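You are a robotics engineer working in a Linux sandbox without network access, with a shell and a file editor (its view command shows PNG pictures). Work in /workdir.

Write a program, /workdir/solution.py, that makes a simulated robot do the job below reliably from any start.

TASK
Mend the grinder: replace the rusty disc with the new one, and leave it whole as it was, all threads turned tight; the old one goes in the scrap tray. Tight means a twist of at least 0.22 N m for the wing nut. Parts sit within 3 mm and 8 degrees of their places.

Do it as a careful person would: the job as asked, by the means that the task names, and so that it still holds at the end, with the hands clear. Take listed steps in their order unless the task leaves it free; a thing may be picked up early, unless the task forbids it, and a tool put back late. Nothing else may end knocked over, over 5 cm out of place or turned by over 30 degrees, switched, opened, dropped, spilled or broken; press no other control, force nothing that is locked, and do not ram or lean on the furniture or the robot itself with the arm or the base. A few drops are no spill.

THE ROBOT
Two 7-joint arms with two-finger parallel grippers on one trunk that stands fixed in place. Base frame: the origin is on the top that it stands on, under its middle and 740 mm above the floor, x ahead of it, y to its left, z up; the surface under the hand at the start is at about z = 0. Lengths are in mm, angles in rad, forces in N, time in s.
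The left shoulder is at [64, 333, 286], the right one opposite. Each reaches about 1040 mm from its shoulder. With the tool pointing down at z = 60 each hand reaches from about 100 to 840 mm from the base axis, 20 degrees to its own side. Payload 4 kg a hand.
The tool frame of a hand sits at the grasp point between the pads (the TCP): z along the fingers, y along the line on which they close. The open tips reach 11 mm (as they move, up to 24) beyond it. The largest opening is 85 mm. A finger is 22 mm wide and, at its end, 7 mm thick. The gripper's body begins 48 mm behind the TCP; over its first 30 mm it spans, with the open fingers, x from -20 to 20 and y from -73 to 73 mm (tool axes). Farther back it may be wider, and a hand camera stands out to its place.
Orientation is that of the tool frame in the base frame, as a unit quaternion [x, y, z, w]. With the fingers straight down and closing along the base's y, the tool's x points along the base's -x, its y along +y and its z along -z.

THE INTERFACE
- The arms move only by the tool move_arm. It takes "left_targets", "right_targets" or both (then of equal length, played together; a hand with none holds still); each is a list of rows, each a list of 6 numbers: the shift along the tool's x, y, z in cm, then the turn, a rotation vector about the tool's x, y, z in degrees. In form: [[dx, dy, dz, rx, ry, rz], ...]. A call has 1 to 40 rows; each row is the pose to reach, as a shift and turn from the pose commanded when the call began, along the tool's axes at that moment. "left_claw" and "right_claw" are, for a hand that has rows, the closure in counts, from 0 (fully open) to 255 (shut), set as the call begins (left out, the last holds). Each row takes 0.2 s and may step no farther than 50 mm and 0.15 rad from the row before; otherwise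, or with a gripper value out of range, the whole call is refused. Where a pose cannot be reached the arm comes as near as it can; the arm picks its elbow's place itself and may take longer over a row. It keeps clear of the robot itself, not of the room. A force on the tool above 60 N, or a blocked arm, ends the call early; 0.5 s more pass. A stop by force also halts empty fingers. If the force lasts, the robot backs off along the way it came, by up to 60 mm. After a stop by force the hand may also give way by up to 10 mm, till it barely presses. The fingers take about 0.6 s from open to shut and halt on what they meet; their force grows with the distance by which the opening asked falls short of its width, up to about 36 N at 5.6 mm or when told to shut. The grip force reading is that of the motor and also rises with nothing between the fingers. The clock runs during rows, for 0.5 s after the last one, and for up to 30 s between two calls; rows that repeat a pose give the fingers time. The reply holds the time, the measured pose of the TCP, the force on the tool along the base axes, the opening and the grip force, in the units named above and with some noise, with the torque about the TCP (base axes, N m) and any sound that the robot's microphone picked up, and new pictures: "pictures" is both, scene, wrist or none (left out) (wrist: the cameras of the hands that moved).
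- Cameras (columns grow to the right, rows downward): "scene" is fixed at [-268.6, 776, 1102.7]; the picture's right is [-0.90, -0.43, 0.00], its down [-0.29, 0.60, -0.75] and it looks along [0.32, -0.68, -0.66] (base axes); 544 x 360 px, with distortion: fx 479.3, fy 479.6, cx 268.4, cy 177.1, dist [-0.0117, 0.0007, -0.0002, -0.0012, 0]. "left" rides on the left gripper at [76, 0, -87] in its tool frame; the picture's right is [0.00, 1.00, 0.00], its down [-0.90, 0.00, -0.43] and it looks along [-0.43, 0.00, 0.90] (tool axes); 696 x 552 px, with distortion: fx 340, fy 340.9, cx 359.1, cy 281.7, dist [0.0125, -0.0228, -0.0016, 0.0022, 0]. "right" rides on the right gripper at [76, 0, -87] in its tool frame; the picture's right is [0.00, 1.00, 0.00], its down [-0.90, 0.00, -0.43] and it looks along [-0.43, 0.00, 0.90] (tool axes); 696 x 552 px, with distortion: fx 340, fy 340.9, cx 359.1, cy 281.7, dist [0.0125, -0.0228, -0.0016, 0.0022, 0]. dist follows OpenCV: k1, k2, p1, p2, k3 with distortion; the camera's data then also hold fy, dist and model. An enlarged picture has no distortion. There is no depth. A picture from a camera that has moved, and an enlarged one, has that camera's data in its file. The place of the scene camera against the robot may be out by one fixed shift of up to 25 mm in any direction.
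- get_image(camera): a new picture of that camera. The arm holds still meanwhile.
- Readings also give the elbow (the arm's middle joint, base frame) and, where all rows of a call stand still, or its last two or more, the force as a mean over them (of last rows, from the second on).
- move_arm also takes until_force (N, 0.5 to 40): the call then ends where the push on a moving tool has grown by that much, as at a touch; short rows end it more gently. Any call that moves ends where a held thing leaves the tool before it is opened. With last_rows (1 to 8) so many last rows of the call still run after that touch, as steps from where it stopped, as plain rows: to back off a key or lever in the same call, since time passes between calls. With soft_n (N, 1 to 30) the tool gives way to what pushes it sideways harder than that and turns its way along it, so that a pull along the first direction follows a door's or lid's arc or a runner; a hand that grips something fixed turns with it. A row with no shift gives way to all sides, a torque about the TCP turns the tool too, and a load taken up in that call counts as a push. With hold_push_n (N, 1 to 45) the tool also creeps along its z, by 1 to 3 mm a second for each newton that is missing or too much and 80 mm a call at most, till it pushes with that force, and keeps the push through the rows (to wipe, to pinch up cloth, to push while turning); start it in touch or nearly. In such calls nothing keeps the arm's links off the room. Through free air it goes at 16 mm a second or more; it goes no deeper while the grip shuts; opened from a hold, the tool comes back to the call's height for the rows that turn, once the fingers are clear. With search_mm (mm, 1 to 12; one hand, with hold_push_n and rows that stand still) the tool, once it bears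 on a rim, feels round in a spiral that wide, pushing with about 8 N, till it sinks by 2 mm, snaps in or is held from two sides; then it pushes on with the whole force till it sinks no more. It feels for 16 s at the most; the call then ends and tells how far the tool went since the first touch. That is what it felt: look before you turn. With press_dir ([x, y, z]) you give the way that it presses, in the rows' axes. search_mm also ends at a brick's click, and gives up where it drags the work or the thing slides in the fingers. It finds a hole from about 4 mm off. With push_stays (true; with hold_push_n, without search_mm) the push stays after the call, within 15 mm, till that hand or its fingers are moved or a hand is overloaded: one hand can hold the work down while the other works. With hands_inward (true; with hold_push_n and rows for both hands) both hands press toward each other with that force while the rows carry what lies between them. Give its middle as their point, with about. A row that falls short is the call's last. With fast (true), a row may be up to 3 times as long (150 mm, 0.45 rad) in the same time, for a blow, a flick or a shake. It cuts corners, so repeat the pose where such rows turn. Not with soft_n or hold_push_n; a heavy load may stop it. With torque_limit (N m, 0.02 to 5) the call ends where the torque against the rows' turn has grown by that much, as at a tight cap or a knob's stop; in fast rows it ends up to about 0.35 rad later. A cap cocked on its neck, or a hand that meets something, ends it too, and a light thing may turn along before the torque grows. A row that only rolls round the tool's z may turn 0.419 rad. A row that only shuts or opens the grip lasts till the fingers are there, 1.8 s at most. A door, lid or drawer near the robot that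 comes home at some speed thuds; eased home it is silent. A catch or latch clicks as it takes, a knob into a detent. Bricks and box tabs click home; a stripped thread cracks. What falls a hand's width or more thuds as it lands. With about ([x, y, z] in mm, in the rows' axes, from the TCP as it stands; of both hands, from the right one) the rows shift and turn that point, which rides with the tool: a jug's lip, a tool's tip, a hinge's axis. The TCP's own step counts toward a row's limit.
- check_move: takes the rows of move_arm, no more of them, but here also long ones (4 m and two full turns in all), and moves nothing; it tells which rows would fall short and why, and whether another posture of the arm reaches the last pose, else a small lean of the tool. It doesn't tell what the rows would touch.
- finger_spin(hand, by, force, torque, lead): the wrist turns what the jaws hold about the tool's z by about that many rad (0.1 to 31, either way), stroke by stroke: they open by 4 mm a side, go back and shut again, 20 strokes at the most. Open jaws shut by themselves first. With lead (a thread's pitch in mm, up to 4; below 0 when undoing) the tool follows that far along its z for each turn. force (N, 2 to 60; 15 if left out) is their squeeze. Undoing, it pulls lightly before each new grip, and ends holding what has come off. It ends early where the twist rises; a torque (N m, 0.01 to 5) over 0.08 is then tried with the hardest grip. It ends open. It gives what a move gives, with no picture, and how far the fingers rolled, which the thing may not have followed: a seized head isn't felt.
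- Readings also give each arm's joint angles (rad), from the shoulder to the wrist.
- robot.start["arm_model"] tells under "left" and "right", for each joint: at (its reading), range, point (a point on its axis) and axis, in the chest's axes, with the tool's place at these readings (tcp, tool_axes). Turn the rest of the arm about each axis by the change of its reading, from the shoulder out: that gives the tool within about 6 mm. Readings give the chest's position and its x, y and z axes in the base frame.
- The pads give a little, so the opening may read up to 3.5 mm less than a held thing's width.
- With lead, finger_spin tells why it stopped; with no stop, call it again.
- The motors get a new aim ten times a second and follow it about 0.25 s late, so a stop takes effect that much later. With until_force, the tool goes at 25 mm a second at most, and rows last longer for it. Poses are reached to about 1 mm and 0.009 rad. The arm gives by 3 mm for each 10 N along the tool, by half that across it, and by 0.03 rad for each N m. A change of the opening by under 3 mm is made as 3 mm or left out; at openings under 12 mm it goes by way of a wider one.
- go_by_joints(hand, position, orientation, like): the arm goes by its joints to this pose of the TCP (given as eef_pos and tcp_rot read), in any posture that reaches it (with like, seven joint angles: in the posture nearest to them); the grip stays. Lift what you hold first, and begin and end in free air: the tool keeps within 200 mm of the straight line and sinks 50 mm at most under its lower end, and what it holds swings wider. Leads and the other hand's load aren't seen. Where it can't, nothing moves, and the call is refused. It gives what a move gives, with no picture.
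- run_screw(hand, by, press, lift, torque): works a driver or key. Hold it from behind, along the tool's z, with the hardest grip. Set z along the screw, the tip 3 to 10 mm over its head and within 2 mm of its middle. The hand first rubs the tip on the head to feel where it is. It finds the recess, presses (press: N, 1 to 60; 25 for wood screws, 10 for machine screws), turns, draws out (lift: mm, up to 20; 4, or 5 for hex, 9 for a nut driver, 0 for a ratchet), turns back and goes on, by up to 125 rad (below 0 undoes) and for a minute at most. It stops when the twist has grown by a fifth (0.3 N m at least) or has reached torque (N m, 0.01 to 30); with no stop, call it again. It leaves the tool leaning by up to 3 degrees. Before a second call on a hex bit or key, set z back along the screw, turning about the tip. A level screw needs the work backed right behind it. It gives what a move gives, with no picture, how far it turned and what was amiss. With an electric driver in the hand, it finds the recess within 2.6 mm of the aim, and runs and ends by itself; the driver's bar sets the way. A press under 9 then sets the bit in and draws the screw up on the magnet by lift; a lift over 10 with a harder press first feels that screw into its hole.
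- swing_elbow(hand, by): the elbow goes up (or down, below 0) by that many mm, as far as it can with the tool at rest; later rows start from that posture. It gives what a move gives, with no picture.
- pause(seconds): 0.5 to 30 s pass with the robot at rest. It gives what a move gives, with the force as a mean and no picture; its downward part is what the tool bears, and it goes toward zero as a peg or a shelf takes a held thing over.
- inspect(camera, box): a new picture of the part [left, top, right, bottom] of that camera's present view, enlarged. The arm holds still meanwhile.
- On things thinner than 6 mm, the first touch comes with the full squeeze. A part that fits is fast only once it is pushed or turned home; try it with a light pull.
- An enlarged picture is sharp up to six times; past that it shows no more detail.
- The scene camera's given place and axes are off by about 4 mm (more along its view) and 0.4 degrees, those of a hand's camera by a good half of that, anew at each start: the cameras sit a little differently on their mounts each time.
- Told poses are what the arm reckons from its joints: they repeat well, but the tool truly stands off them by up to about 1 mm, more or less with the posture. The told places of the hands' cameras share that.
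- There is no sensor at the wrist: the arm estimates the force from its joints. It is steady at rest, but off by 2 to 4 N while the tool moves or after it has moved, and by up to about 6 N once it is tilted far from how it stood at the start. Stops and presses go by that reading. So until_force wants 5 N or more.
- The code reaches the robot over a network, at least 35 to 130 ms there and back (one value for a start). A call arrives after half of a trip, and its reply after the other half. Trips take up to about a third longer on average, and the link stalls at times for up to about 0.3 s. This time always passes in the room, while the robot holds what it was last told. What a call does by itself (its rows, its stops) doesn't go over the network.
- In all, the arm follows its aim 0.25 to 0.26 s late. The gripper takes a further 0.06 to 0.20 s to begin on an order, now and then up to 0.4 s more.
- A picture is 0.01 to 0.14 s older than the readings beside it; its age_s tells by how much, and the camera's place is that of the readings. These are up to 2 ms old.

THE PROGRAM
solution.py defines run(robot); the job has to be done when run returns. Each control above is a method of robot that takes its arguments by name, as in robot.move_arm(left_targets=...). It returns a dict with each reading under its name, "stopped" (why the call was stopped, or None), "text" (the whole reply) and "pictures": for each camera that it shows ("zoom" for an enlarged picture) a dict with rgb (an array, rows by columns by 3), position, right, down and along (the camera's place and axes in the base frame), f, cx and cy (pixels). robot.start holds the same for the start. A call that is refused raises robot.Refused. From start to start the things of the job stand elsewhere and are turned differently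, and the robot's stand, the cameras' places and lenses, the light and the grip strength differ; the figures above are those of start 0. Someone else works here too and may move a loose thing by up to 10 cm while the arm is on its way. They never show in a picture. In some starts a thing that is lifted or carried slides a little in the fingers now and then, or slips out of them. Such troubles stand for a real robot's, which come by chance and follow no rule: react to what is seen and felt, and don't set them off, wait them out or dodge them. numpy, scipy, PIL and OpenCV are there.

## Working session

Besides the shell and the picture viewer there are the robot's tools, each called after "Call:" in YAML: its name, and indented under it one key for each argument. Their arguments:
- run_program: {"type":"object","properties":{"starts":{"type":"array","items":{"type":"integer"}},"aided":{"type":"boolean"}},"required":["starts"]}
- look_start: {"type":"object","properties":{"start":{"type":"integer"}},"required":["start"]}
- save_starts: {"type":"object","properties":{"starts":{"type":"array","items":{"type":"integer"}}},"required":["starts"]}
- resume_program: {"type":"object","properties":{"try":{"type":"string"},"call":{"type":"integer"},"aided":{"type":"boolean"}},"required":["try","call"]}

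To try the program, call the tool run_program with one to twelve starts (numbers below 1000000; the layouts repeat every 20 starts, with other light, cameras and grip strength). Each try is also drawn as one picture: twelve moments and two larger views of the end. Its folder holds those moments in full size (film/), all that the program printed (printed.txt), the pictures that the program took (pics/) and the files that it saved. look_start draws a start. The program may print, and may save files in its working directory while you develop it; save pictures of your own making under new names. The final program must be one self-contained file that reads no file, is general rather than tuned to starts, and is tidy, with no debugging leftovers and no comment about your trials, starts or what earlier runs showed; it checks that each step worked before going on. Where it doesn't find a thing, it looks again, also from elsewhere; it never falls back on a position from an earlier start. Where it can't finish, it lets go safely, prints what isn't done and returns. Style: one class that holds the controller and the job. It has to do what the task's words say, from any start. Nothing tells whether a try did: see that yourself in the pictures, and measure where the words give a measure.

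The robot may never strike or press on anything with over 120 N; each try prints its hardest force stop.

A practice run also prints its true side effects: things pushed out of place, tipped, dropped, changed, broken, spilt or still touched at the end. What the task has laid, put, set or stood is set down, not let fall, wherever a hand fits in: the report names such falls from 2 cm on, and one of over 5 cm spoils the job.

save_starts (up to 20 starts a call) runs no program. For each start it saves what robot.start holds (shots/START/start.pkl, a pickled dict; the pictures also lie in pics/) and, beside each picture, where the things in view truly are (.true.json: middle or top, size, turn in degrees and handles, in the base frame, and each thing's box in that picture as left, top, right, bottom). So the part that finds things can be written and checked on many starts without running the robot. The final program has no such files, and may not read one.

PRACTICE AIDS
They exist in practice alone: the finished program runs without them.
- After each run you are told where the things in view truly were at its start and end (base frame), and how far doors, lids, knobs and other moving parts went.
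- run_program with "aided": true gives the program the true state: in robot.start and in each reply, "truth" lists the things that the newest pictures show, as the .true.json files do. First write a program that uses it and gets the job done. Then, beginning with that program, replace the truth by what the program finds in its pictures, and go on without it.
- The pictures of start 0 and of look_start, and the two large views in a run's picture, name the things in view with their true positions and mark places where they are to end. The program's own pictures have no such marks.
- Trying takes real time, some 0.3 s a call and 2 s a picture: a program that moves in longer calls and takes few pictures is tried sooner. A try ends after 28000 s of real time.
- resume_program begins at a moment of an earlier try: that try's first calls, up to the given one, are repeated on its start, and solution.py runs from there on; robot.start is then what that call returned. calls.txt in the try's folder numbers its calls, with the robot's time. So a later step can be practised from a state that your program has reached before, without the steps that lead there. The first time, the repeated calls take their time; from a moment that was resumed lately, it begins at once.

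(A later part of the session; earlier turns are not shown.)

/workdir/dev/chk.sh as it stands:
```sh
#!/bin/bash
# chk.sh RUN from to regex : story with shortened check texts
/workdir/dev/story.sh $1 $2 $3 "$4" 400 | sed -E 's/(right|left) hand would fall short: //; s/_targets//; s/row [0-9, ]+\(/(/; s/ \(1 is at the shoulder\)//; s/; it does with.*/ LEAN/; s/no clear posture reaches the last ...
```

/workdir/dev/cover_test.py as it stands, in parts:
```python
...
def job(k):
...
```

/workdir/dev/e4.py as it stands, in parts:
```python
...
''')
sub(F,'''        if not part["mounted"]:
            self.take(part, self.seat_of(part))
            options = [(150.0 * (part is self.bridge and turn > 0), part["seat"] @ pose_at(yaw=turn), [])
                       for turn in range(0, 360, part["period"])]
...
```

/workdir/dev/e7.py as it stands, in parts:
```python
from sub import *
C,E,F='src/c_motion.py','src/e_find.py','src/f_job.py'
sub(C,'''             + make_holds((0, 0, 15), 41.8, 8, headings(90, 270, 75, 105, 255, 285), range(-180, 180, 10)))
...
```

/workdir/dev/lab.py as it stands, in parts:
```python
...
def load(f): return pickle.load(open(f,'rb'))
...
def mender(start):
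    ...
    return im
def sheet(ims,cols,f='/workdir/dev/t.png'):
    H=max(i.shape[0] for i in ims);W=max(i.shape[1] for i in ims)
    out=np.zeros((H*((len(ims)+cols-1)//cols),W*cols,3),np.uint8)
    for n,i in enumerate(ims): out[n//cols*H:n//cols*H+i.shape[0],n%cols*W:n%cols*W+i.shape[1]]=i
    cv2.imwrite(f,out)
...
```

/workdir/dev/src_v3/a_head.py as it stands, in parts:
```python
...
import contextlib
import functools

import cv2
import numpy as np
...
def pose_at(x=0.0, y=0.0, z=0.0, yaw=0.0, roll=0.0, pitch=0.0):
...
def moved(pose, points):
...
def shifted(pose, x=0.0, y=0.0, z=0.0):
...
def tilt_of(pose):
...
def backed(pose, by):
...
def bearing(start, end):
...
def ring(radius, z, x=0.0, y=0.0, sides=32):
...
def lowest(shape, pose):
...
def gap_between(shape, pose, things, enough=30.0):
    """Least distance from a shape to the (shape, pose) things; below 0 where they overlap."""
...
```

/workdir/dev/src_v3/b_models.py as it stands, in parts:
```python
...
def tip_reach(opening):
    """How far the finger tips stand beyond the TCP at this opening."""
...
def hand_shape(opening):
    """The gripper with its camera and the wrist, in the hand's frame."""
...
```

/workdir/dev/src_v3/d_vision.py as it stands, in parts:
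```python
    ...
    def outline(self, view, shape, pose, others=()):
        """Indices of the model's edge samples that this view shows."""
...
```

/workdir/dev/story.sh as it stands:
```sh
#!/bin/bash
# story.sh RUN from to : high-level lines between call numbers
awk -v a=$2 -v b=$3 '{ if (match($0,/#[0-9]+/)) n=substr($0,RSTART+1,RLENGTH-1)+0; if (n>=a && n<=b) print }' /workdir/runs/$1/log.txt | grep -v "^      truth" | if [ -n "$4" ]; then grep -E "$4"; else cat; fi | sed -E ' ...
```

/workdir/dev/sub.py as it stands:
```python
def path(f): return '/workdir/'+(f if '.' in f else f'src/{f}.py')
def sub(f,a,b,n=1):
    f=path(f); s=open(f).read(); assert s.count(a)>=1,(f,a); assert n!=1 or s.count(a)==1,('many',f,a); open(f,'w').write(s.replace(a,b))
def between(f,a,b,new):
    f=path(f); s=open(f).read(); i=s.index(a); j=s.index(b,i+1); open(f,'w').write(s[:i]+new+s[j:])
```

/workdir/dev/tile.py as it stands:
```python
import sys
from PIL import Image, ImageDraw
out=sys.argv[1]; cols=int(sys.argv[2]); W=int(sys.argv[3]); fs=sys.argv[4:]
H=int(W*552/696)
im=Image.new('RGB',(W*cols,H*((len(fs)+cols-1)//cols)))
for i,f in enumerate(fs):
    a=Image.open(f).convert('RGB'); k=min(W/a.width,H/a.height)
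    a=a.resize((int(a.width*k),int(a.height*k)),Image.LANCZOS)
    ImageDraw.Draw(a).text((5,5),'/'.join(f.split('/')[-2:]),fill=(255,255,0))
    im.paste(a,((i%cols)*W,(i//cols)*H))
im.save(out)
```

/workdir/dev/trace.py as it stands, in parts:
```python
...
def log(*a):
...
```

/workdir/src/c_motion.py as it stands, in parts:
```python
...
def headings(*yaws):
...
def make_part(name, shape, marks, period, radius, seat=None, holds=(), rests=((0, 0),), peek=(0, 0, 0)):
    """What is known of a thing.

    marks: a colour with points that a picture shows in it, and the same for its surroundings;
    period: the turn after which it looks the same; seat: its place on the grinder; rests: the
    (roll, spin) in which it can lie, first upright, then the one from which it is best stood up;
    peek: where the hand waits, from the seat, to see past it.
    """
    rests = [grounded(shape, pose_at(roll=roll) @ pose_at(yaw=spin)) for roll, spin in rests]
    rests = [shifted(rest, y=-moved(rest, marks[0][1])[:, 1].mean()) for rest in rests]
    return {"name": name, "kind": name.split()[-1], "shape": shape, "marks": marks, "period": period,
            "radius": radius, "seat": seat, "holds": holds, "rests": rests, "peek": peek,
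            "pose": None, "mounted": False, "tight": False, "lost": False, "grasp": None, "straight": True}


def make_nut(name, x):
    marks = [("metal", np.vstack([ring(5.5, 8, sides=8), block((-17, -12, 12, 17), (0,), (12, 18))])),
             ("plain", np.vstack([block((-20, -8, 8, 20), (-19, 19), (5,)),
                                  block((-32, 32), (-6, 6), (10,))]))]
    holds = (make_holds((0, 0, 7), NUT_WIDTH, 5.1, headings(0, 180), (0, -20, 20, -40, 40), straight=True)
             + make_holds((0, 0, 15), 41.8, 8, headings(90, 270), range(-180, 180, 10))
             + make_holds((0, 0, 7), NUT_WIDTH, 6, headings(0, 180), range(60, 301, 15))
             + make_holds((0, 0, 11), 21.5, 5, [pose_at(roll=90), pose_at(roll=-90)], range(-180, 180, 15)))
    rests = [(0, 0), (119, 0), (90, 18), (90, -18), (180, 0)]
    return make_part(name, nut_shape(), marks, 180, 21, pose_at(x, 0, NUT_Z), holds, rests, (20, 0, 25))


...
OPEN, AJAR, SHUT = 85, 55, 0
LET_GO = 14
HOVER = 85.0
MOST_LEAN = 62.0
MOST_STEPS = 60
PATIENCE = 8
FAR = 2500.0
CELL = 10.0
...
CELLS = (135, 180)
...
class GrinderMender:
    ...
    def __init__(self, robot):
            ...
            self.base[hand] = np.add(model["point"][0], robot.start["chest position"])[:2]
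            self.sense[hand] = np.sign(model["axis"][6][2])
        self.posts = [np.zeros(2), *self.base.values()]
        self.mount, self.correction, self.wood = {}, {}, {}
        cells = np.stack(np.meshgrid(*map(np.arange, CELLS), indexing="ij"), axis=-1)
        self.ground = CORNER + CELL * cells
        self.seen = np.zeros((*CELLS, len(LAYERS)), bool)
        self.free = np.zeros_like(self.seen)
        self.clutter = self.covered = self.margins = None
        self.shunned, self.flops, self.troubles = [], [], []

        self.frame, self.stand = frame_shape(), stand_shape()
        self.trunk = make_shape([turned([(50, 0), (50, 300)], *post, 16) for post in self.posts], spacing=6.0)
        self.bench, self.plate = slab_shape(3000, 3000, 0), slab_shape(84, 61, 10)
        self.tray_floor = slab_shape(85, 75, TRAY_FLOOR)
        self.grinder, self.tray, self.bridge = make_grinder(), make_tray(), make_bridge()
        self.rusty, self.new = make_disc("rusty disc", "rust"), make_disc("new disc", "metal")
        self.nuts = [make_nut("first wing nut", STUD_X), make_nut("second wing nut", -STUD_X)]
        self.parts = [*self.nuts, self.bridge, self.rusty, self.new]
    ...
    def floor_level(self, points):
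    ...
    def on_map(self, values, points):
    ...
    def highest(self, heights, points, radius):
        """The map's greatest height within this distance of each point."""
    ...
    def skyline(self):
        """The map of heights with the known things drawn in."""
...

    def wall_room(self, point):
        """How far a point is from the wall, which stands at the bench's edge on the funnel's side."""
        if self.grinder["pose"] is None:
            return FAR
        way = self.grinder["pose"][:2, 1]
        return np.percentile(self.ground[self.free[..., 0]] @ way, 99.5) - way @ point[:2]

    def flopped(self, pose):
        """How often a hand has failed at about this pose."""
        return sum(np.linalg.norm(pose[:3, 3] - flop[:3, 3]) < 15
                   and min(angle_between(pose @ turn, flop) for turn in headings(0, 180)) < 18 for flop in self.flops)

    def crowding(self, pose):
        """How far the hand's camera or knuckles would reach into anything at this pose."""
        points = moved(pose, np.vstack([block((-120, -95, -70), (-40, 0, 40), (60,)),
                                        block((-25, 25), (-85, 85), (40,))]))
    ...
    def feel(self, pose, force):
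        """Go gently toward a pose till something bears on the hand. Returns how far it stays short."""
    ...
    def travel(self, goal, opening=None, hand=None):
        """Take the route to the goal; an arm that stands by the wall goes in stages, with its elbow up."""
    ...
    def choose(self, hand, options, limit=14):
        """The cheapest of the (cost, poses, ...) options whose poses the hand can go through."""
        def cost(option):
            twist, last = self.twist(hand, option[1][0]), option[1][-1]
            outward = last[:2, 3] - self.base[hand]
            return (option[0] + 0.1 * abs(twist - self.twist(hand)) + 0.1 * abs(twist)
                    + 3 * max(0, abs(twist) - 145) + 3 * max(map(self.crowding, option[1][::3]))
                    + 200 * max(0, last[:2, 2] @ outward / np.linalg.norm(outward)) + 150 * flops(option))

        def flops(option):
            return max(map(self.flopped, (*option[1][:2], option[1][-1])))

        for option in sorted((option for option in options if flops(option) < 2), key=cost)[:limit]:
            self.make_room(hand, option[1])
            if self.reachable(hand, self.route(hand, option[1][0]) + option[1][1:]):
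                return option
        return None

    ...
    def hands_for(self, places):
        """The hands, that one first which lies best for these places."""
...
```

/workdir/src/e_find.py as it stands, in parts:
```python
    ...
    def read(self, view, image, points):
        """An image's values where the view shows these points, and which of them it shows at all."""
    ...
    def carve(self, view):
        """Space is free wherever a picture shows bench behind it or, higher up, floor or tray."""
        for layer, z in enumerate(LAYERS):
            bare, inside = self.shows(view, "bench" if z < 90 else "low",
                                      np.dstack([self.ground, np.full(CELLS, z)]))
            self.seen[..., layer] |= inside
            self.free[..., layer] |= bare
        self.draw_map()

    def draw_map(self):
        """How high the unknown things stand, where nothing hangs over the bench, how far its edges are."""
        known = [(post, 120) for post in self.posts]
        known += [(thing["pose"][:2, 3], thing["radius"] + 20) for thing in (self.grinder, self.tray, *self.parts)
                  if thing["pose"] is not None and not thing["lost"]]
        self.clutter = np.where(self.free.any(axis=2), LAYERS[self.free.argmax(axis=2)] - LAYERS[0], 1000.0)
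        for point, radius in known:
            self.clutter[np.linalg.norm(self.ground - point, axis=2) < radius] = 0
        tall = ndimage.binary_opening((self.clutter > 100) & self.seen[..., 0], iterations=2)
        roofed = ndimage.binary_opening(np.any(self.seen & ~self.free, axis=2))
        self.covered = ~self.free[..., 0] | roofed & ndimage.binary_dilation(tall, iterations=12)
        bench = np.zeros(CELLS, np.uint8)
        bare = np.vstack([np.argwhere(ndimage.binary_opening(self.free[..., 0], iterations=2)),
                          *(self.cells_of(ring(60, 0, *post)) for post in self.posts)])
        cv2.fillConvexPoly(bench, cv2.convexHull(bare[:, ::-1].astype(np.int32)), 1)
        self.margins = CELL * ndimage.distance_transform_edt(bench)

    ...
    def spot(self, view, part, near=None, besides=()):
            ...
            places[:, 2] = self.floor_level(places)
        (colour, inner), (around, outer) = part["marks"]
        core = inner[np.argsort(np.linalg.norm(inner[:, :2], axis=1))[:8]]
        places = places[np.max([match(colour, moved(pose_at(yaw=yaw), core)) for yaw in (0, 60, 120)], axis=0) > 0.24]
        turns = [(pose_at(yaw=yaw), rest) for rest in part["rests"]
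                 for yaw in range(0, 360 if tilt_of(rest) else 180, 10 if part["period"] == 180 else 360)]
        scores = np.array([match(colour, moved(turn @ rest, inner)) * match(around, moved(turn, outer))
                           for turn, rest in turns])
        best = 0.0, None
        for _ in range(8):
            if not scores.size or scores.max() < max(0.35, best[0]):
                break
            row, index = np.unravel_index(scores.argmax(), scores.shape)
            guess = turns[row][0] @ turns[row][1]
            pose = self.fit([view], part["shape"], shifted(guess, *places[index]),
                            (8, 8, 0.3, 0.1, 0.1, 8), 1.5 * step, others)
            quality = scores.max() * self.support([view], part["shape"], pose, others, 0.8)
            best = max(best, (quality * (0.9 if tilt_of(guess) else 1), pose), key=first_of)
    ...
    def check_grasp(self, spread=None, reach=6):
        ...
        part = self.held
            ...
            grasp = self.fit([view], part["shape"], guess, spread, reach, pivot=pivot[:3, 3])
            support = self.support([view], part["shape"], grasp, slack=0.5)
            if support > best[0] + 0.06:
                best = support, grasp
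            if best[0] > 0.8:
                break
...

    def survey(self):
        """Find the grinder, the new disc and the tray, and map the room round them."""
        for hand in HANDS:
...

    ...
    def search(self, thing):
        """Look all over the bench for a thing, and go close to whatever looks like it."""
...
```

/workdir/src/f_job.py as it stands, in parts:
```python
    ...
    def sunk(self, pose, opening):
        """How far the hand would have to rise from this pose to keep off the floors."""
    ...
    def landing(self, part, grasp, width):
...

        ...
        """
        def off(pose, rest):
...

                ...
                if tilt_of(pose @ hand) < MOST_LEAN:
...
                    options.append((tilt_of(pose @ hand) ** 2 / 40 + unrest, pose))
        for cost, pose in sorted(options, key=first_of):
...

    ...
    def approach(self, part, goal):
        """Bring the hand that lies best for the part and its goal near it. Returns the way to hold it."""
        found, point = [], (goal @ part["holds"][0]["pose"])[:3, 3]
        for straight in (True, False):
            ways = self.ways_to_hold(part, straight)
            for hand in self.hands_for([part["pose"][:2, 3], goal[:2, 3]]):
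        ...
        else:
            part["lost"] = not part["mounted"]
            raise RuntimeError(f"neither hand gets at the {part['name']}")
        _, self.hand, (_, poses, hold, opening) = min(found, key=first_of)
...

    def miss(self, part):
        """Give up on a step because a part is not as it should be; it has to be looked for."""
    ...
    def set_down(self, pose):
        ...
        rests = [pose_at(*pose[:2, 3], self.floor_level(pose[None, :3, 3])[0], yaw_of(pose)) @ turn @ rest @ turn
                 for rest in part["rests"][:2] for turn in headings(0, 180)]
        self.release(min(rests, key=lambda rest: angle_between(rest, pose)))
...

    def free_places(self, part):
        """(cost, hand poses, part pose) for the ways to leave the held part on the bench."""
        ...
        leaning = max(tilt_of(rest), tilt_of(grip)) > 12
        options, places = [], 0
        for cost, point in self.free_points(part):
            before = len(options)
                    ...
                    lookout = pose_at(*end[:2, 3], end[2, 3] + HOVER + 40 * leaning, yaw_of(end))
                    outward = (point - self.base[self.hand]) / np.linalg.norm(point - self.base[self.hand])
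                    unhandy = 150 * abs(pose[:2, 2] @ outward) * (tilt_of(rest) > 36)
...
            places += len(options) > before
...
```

```bash
cd /workdir; dev/chk.sh 021_start83 852 852 "support" 120 | head -14; python3 dev/tile.py /tmp/x.png 3 520 runs/021_start83/v0840_129.jpg runs/021_start83/v0852_130.jpg runs/021_start83/v0866_144.jpg
```

```text
 #852 support 0.79 at (-1.8 5.9 -60.4 | r-92.3 p-2.6 y-178.0)
 #852 support 0.79 at (-1.7 5.9 -60.5 | r-92.2 p-0.6 y-178.1)
 #852 support 0.46 at (2.1 4.9 -62.5 | r-86.4 p3.8 y-165.3)
 #852 support 0.58 at (-5.1 4.3 -51.9 | r-85.0 p-5.7 y170.6)
 #852 support 0.69 at (-9.1 5.8 -60.5 | r-92.3 p-14.8 y-178.0)
 #852 support 0.67 at (16.2 5.2 -55.4 | r-91.8 p21.8 y178.8)
 #852 support 0.53 at (-30.5 8.9 -47.5 | r-98.5 p-43.8 y-178.8)
 #852 support 0.72 at (26.4 5.9 -48.0 | r-93.6 p41.4 y177.8)
 #852 support 0.53 at (-31.7 9.4 -42.0 | r-102.1 p-54.7 y-174.9)
 #852 support 0.71 at (39.2 1.6 -37.7 | r-92.0 p62.4 y173.5)
 #852 support 0.52 at (-40.3 10.8 -24.8 | r-132.7 p-77.1 y-142.0)
 #852 support 0.76 at (41.3 5.9 -30.2 | r-100.0 p75.2 y171.3)
 #852 support 0.55 at (-39.6 10.9 -8.6 | r121.9 p-76.2 y-31.2)
 #852 support 0.89 at (39.9 6.4 -10.4 | r96.3 p79.2 y9.4)
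```

View /tmp/x.png

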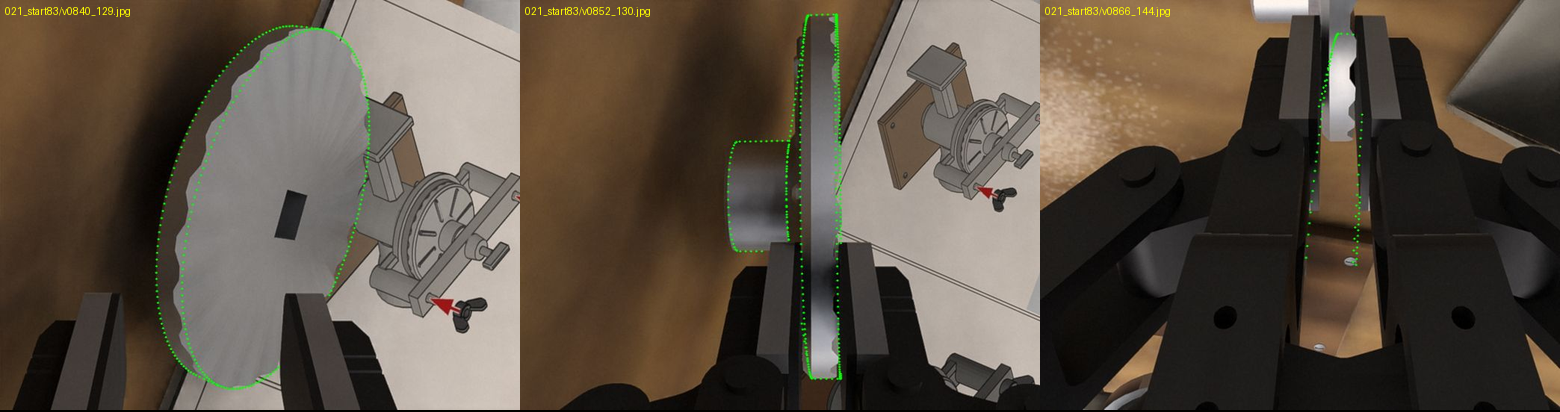

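```bash
cd /workdir; cat > /tmp/w.py <<'E'
import sys; sys.path.insert(0,'/workdir/dev')
from lab import *
import re
m=mender(0)
for f in sorted(glob.glob('/workdir/runs/01[89]_*/log.txt')+glob.glob('/workdir/runs/02*/log.txt')+glob.glob('/workdir/runs/015_*/log.txt')):
    t=open(f).read(2000000)
    g=re.search(r"'grinder', '\((\S+) (\S+) \S+ \| r\S+ p\S+ y([-0-9.]+)\)",t)
    try: c,mg,cov=load(f.replace('log.txt','map.pkl'))
    except Exception: continue
    G=pose_at(float(g[1]),float(g[2]),0,float(g[3])); w=G[:2,1]
    a=(m.ground[~cov]-G[:2,3])@w; b=(m.ground[mg>0]-G[:2,3])@w
    print(f[-10:-8],round(np.percentile(a,99.5)),round(b.max()),end=' | ')
E
python3 /tmp/w.py
```

```text
40 372 414 | 41 299 419 | 42 364 421 | 43 334 421 | 44 323 419 | 45 290 410 | 46 328 420 | 48 300 421 | 49 300 421 | 51 328 421 | 52 387 422 | 53 378 420 | 47 350 421 | 50 327 419 | 54 332 421 | 55 362 413 | 56 301 421 | 57 327 419 | 58 368 410 | 59 328 420 | 60 324 416 | 63 372 421 | 64 321 421 | 65 310 420 | 66 341 420 | 67 358 422 | 80 352 408 | 83 329 421 | 86 385 421 | 89 331 421 | 
```

```bash
cd /workdir/dev && cat > /tmp/e2.py <<'E'
import sys; sys.path.insert(0,'/workdir/dev')
from sub import *
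between('c_motion','    def wall_room(self','    def flopped(self','''    def wall_room(self, point):
        return self.wall @ [*point[:2], 1]

    def arm_room(self, hand, pose, heights):
        """How far the arm, elbow up, keeps from the wall and over these heights with its hand at this pose."""
        shoulder, wrist = np.r_[self.base[hand], self.robot.start["chest position"][2]], backed(pose, WRIST)[:3, 3]
        span = np.linalg.norm(wrist - shoulder)
        along = (wrist - shoulder) / span
        upward = np.array([0, 0, 1]) - along[2] * along
        foot = min(UPPER_ARM, (span ** 2 + UPPER_ARM ** 2 - FOREARM ** 2) / (2 * span))
        elbow = shoulder + foot * along + np.sqrt(UPPER_ARM ** 2 - foot ** 2) * upward / np.linalg.norm(upward)
        forearm = np.linspace(wrist, elbow - [0, 0, 60], 6)
        return min(self.wall_room(elbow) - 150, np.min(forearm[:, 2] - 40 - self.highest(heights, forearm, 100)))

''')
sub('c_motion','        self.clutter = self.covered = self.margins = None\n','        self.clutter = self.covered = self.margins = None\n        self.wall = np.array([0, 0, FAR])\n')
sub('c_motion','HOVER = 85.0\n','HOVER = 85.0\nUPPER_ARM, FOREARM, WRIST = 421.0, 314.0, 310.0\n')
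sub('c_motion','''        for option in sorted((option for option in options if flops(option) < 2), key=cost)[:limit]:''',
'''        heights = self.skyline()
        options = [option for option in options
                   if flops(option) < 2 and self.arm_room(hand, option[1][-1], heights) > 0]
        for option in sorted(options, key=cost)[:limit]:''')
sub('e_find','''        self.draw_map()
        self.hand = None
''','''        self.draw_map()
        backward = self.grinder["pose"][:2, 1]
        self.wall = np.r_[-backward, np.max(self.ground[self.margins > 0] @ backward) + CELL]
        self.hand = None
''')
sub('e_find','''"""Find the grinder, the new disc and the tray, and map the room round them."""''','''"""Find the grinder, the new disc and the tray, and map the room; the funnel faces its wall."""''')
sub('e_find','''        """How high the unknown things stand, where nothing hangs over the bench, how far its edges are."""
        known = [(post, 120) for post in self.posts]
        known += [(thing["pose"][:2, 3], thing["radius"] + 20) for thing in (self.grinder, self.tray, *self.parts)
                  if thing["pose"] is not None and not thing["lost"]]
''','''        """How high the unknown things stand, where nothing hangs over the bench, how far its edges are.

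        What seems to stand low beside a known thing is taken for a stain.
        """
        known = [(post, 120, 120) for post in self.posts]
        known += [(thing["pose"][:2, 3], thing["radius"] + 20, 120) for thing in (self.grinder, self.tray, *self.parts)
                  if thing["pose"] is not None and not thing["lost"]]
''')
sub('e_find','''        for point, radius in known:
            self.clutter[np.linalg.norm(self.ground - point, axis=2) < radius] = 0
''','''        for point, radius in known:
            distance = np.linalg.norm(self.ground - point, axis=2)
            self.clutter[(distance < radius) | (distance < 110) & (self.clutter < 110)] = 0
''')
sub('e_find','(post, 120, 120)','(post, 120)'); sub('e_find','thing["radius"] + 20, 120)','thing["radius"] + 20)')
sub('c_motion','rests = [(0, 0), (119, 0), (90, 18), (90, -18), (180, 0)]','rests = [(0, 0), (90, 0), (119, 0), (90, 18), (90, -18), (180, 0)]')
sub('c_motion','first upright, then the one from which it is best stood up;','first upright, then the two from which it is best stood up;')
sub('f_job','''                    unrest = roll ** 2 / 15 if abs(roll) < 36 else 350 + min(300, off(pose, part["rests"][1]) ** 2 / 2)
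''','''                    astray = min(25, *(off(pose, rest) for rest in part["rests"][1:3]))
                    unrest = roll ** 2 / 15 if abs(roll) < 36 else 350 + astray ** 2 / 2
''')
sub('f_job','for rest in part["rests"][:2] for turn','for rest in part["rests"][:3] for turn')
sub('f_job','''                    outward = (point - self.base[self.hand]) / np.linalg.norm(point - self.base[self.hand])
                    unhandy = 150 * abs(pose[:2, 2] @ outward) * (tilt_of(rest) > 36)
                    options.append((cost + 6 * (30 - room) + unhandy, [lookout, backed(end, HOVER), end], pose))''',
'''                    unhandy = self.unhandiness(pose, heights) if tilt_of(rest) > 36 else 0
                    options.append((cost + 6 * (30 - room) + unhandy, [lookout, backed(end, HOVER), end], pose))''')
sub('f_job','        options, places = [], 0\n','        options, places, heights = [], 0, self.skyline()\n')
sub('f_job','''    def free_places(self, part):''','''    def unhandiness(self, pose, heights):
        """The cost of leaving a part on its side at this pose, where a leaning hand has to take it next."""
        heading = bearing((0, 0), pose[:2, 2])
        hand = pose_at(*pose[:2, 3], 25, heading) @ pose_at(pitch=45)
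        room = min(self.room(hand_shape(AJAR), [hand]), self.arm_room(self.hand, hand, heights))
        return 400 * (room < 5) + 150 * abs(np.cos(np.radians(heading - bearing(self.base[self.hand], pose[:2, 3]))))

    def free_places(self, part):''')
sub('e_find','''        best = 0.0, None
        changes = [''','''        best, whole = (0.0, None), len(self.outline(view, part["shape"], part["grasp"])) + 1
        changes = [''')
sub('e_find','''            support = self.support([view], part["shape"], grasp, slack=0.5)
            if support > best[0] + 0.06:
                best = support, grasp
            if best[0] > 0.8:''','''            shown = min(1, 1.3 * len(self.outline(view, part["shape"], grasp)) / whole)
            support = shown * self.support([view], part["shape"], grasp, slack=0.5)
            if support > best[0] + 0.06:
                best = support, grasp
            if best[0] > 0.76:''')
sub('f_job','''        found, point = [], (goal @ part["holds"][0]["pose"])[:3, 3]
''','''        found, point = [], (goal @ part["holds"][0]["pose"])[:3, 3]
        self.draw_map()
''')
sub('f_job','''            part["lost"] = not part["mounted"]
            raise RuntimeError(f"neither hand gets at the {part['name']}")''','''            if not part["mounted"]:
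                self.sweep(part)
            raise RuntimeError(f"neither hand gets hold of the {part['name']} where it lies")''')
sub('f_job','''    def miss(self, part):''','''    def ways_to_sweep(self, part):
        """(cost, hand poses, shift) for the ways in which shut fingers can push a part toward open bench."""
        shape, pose = part["shape"], part["pose"]
        middle, points = moved(pose, part["marks"][0][1]).mean(axis=0), moved(pose, shape["points"])
        bare = (self.skyline() < 15) & (self.margins > 40)
        for post in self.posts:
            bare &= np.linalg.norm(self.ground - post, axis=2) > 90
        openness, ways = CELL * ndimage.distance_transform_edt(bare), []
        for way in ring(1, 0, sides=16):
            free = [self.room(shape, [shifted(pose, *way * by + [0, 0, 2])], part) > -1 for by in range(15, 106, 15)]
            shift = way * 15 * np.argmin(free + [False])
            rear = middle * [1, 1, 0] + way * (np.min((points - middle) @ way) - 16)
            for turn in headings(*range(0, 360, 30)) if shift.any() else ():
                for lean in (0, 25, 45, 58):
                    start = backed(shifted(turn @ pose_at(pitch=lean), *rear), tip_reach(SHUT))
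                    start = shifted(start, z=-start[2, 3])
                    start = shifted(start, z=1.5 + max(self.sunk(shifted(start, *shift * share), SHUT)
                                                       for share in (0, 0.5, 1)))
                    poses = [backed(start, HOVER), start, shifted(start, *shift / 2), shifted(start, *shift)]
                    if (lowest(hand_shape(SHUT), start) < points[:, 2].max() - 5
                            and gap_between(hand_shape(SHUT), start, [(shape, pose)], 2) > 1
                            and self.room(hand_shape(SHUT), [*poses, backed(poses[-1], 40)], part) > 2.5):
                        gain = min(90, self.on_map(openness, middle + shift)) + 0.3 * np.linalg.norm(shift)
                        ways.append((lean - 4 * gain, poses, shift))
                        break
        return ways

    def sweep(self, part):
        """Push a part that no hold fits out of its nook, gently; it has to be looked for afterwards."""
        part["lost"] = True
        ways = self.ways_to_sweep(part)
        for hand in self.hands_for([part["pose"][:2, 3]]):
            way = self.choose(hand, ways, limit=30)
            if way:
                self.hand, (hover, start, _, end) = hand, way[1]
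                self.travel(hover, SHUT)
                self.flops.append(start)
                if self.feel(start, 8) < 3.5:
                    self.feel(end, 10)
                    part["pose"] = shifted(part["pose"], *way[2])
                return

    def miss(self, part):''')
E
python3 /tmp/e2.py; cat > sweep_test.py <<'E'
from cover_test import *
def job2(k):
    x,y,i,ok,a=job(k)
    if ok: return None
    n['lost']=True; m.margins=np.full(CELLS,200.); t0=time.time(); ways=m.ways_to_sweep(n); n['lost']=False
    w=min(ways,key=first_of) if ways else None
    return x,y,a,len(ways),(w[2][:2] if w else None),(tilt_of(w[1][1]) if w else 0),time.time()-t0
if __name__=='__main__':
    from multiprocessing import Pool
    with Pool(2) as P: R=[r for r in P.map(job2,range(200),chunksize=5) if r]
    im=np.full((720,720,3),255,np.uint8)
    for sh in (m.frame,m.stand,m.plate):
        for b in sh['bodies']: cv2.polylines(im,[cv2.convexHull((b[:,:2]*[2,-2]+360).astype(np.int32))],True,(120,120,120))
    for x,y,a,cnt,sh,lean,t in R:
        d=30*np.array([np.cos(np.radians(a)),-np.sin(np.radians(a))]); c=np.array([2*x+360,360-2*y])
        cv2.line(im,tuple((c-d).astype(int)),tuple((c+d).astype(int)),(0,170,0) if cnt else (0,0,255),3)
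        if cnt: cv2.arrowedLine(im,tuple(c.astype(int)),tuple((c+sh*[2,-2]).astype(int)),(255,0,0),1,tipLength=.05)
    print(len(R),sum(r[3]>0 for r in R),[r[3] for r in R],np.mean([r[-1] for r in R]))
    sheet([im],1)
E
time OMP_NUM_THREADS=1 python3 sweep_test.py
```

```text
24 20 [16, 0, 1, 3, 14, 5, 9, 0, 0, 6, 4, 3, 28, 5, 11, 24, 33, 20, 21, 2, 0, 23, 2, 3] 4.594263772169749
real	1m57.550s
user	3m51.386s
sys	0m0.078s
```

View /workdir/dev/t.png

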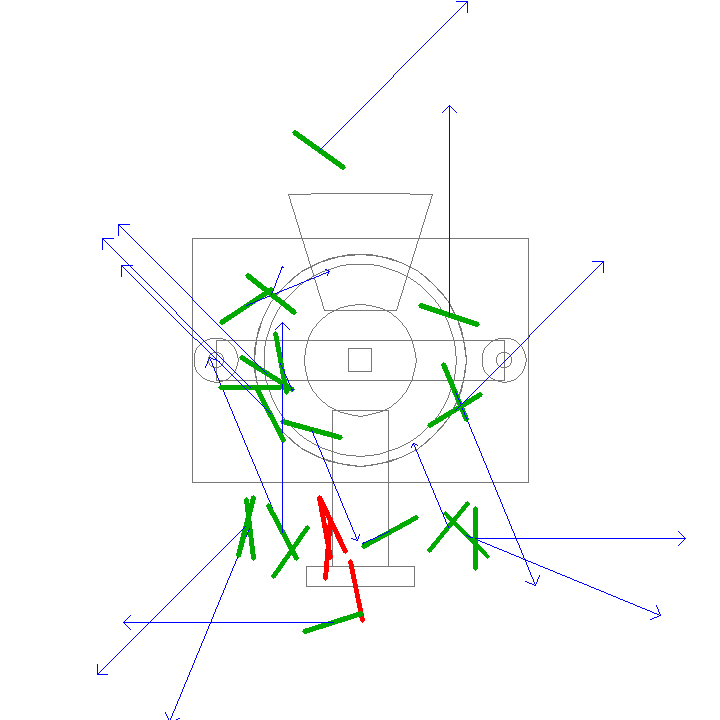

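```bash
cd /workdir/dev && cat > /tmp/e3.py <<'E'
import sys; sys.path.insert(0,'/workdir/dev')
from sub import *
between('f_job','    def ways_to_sweep(self','    def sweep(self','''    def ways_to_sweep(self, part):
        """(cost, hand poses, shift) for the ways in which shut fingers can push a part toward open bench."""
        def part_passes(shift):
            return (self.floor_level(points + shift).max() < points[:, 2].min() + 3
                    and self.room(shape, [shifted(pose, *shift + [0, 0, 2])], part) > -1)

        def hand_passes(place):
            return not self.sunk(place, SHUT) and self.room(hand, [place, backed(place, 45)], part) > 2.5

        shape, pose, hand = part["shape"], part["pose"], hand_shape(SHUT)
        middle, points = moved(pose, part["marks"][0][1]).mean(axis=0), moved(pose, shape["points"])
        bare = (self.skyline() < 15) & (self.margins > 40)
        for post in self.posts:
            bare &= np.linalg.norm(self.ground - post, axis=2) > 90
        openness, ways = CELL * ndimage.distance_transform_edt(bare), []
        for way in ring(1, 0, sides=16):
            shifts = list(itertools.takewhile(part_passes, np.outer(range(30, 106, 15), way)))
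            rear = middle * [1, 1, 0] + way * (np.min((points - middle) @ way) - 16)
            for turn, lean in itertools.product(headings(*range(0, 360, 30)), (0, 25, 45, 58)) if shifts else ():
                start = backed(shifted(turn @ pose_at(pitch=lean), *rear), tip_reach(SHUT))
                start = shifted(start, z=self.sunk(start, SHUT) + 1)
                if (lowest(hand, start) < points[:, 2].max() - 5 and hand_passes(start)
                        and gap_between(hand, start, [(shape, pose)], 2) > 1):
                    ends = list(itertools.takewhile(hand_passes, (shifted(start, *shift) for shift in shifts)))
                    if ends and hand_passes(backed(start, HOVER)):
                        gain = min(90, self.on_map(openness, middle + shifts[len(ends) - 1])) + 6 * len(ends)
                        ways.append((lean - 4 * gain, [backed(start, HOVER), start, ends[-1]], shifts[len(ends) - 1]))
        return ways

''')
sub('f_job','(hover, start, _, end) = hand','(hover, start, end) = hand')
sub('a_head','import functools\n','import functools\nimport itertools\n')
E
python3 /tmp/e3.py; time OMP_NUM_THREADS=1 python3 sweep_test.py
```

```text
24 21 [16, 0, 8, 4, 5, 3, 3, 9, 0, 59, 8, 8, 57, 8, 71, 16, 74, 4, 30, 3, 0, 21, 4, 40] 4.1667720079422
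real	1m51.549s
user	3m41.033s
sys	0m0.085s
```

View /workdir/dev/t.png

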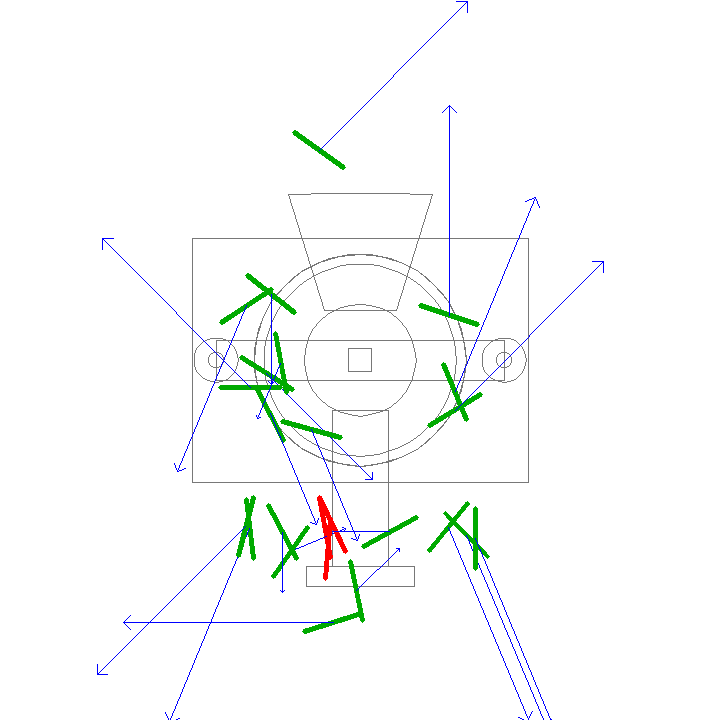

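```bash
cd /workdir && wc -l src/*.py && cat dev/build.sh
```

```text
   186 src/a_head.py
   110 src/b_models.py
   465 src/c_motion.py
   144 src/d_vision.py
   486 src/e_find.py
   609 src/f_job.py
  2000 total
#!/bin/bash
# build.sh [final]
cd /workdir
cat src/*.py > solution.py
if [ "$1" != final ]; then
cat >> solution.py <<X

SAVE = ${SAVE:-False}
TRACED = "survey search sight sight_grinder sight_nut check_grasp take pick approach lay_aside set_down release bring_over_seat slide_on mount_part seated sink find withdraw take_off hunt look_round eye_on come_to_nut unscrew start_nut fasten tighten scrap let_go remove_nut remove_bridge stand_up recover find_lost".split()
X
cat dev/trace.py >> solution.py
fi
python3 -c "import ast;ast.parse(open('solution.py').read())" && wc -l solution.py
```

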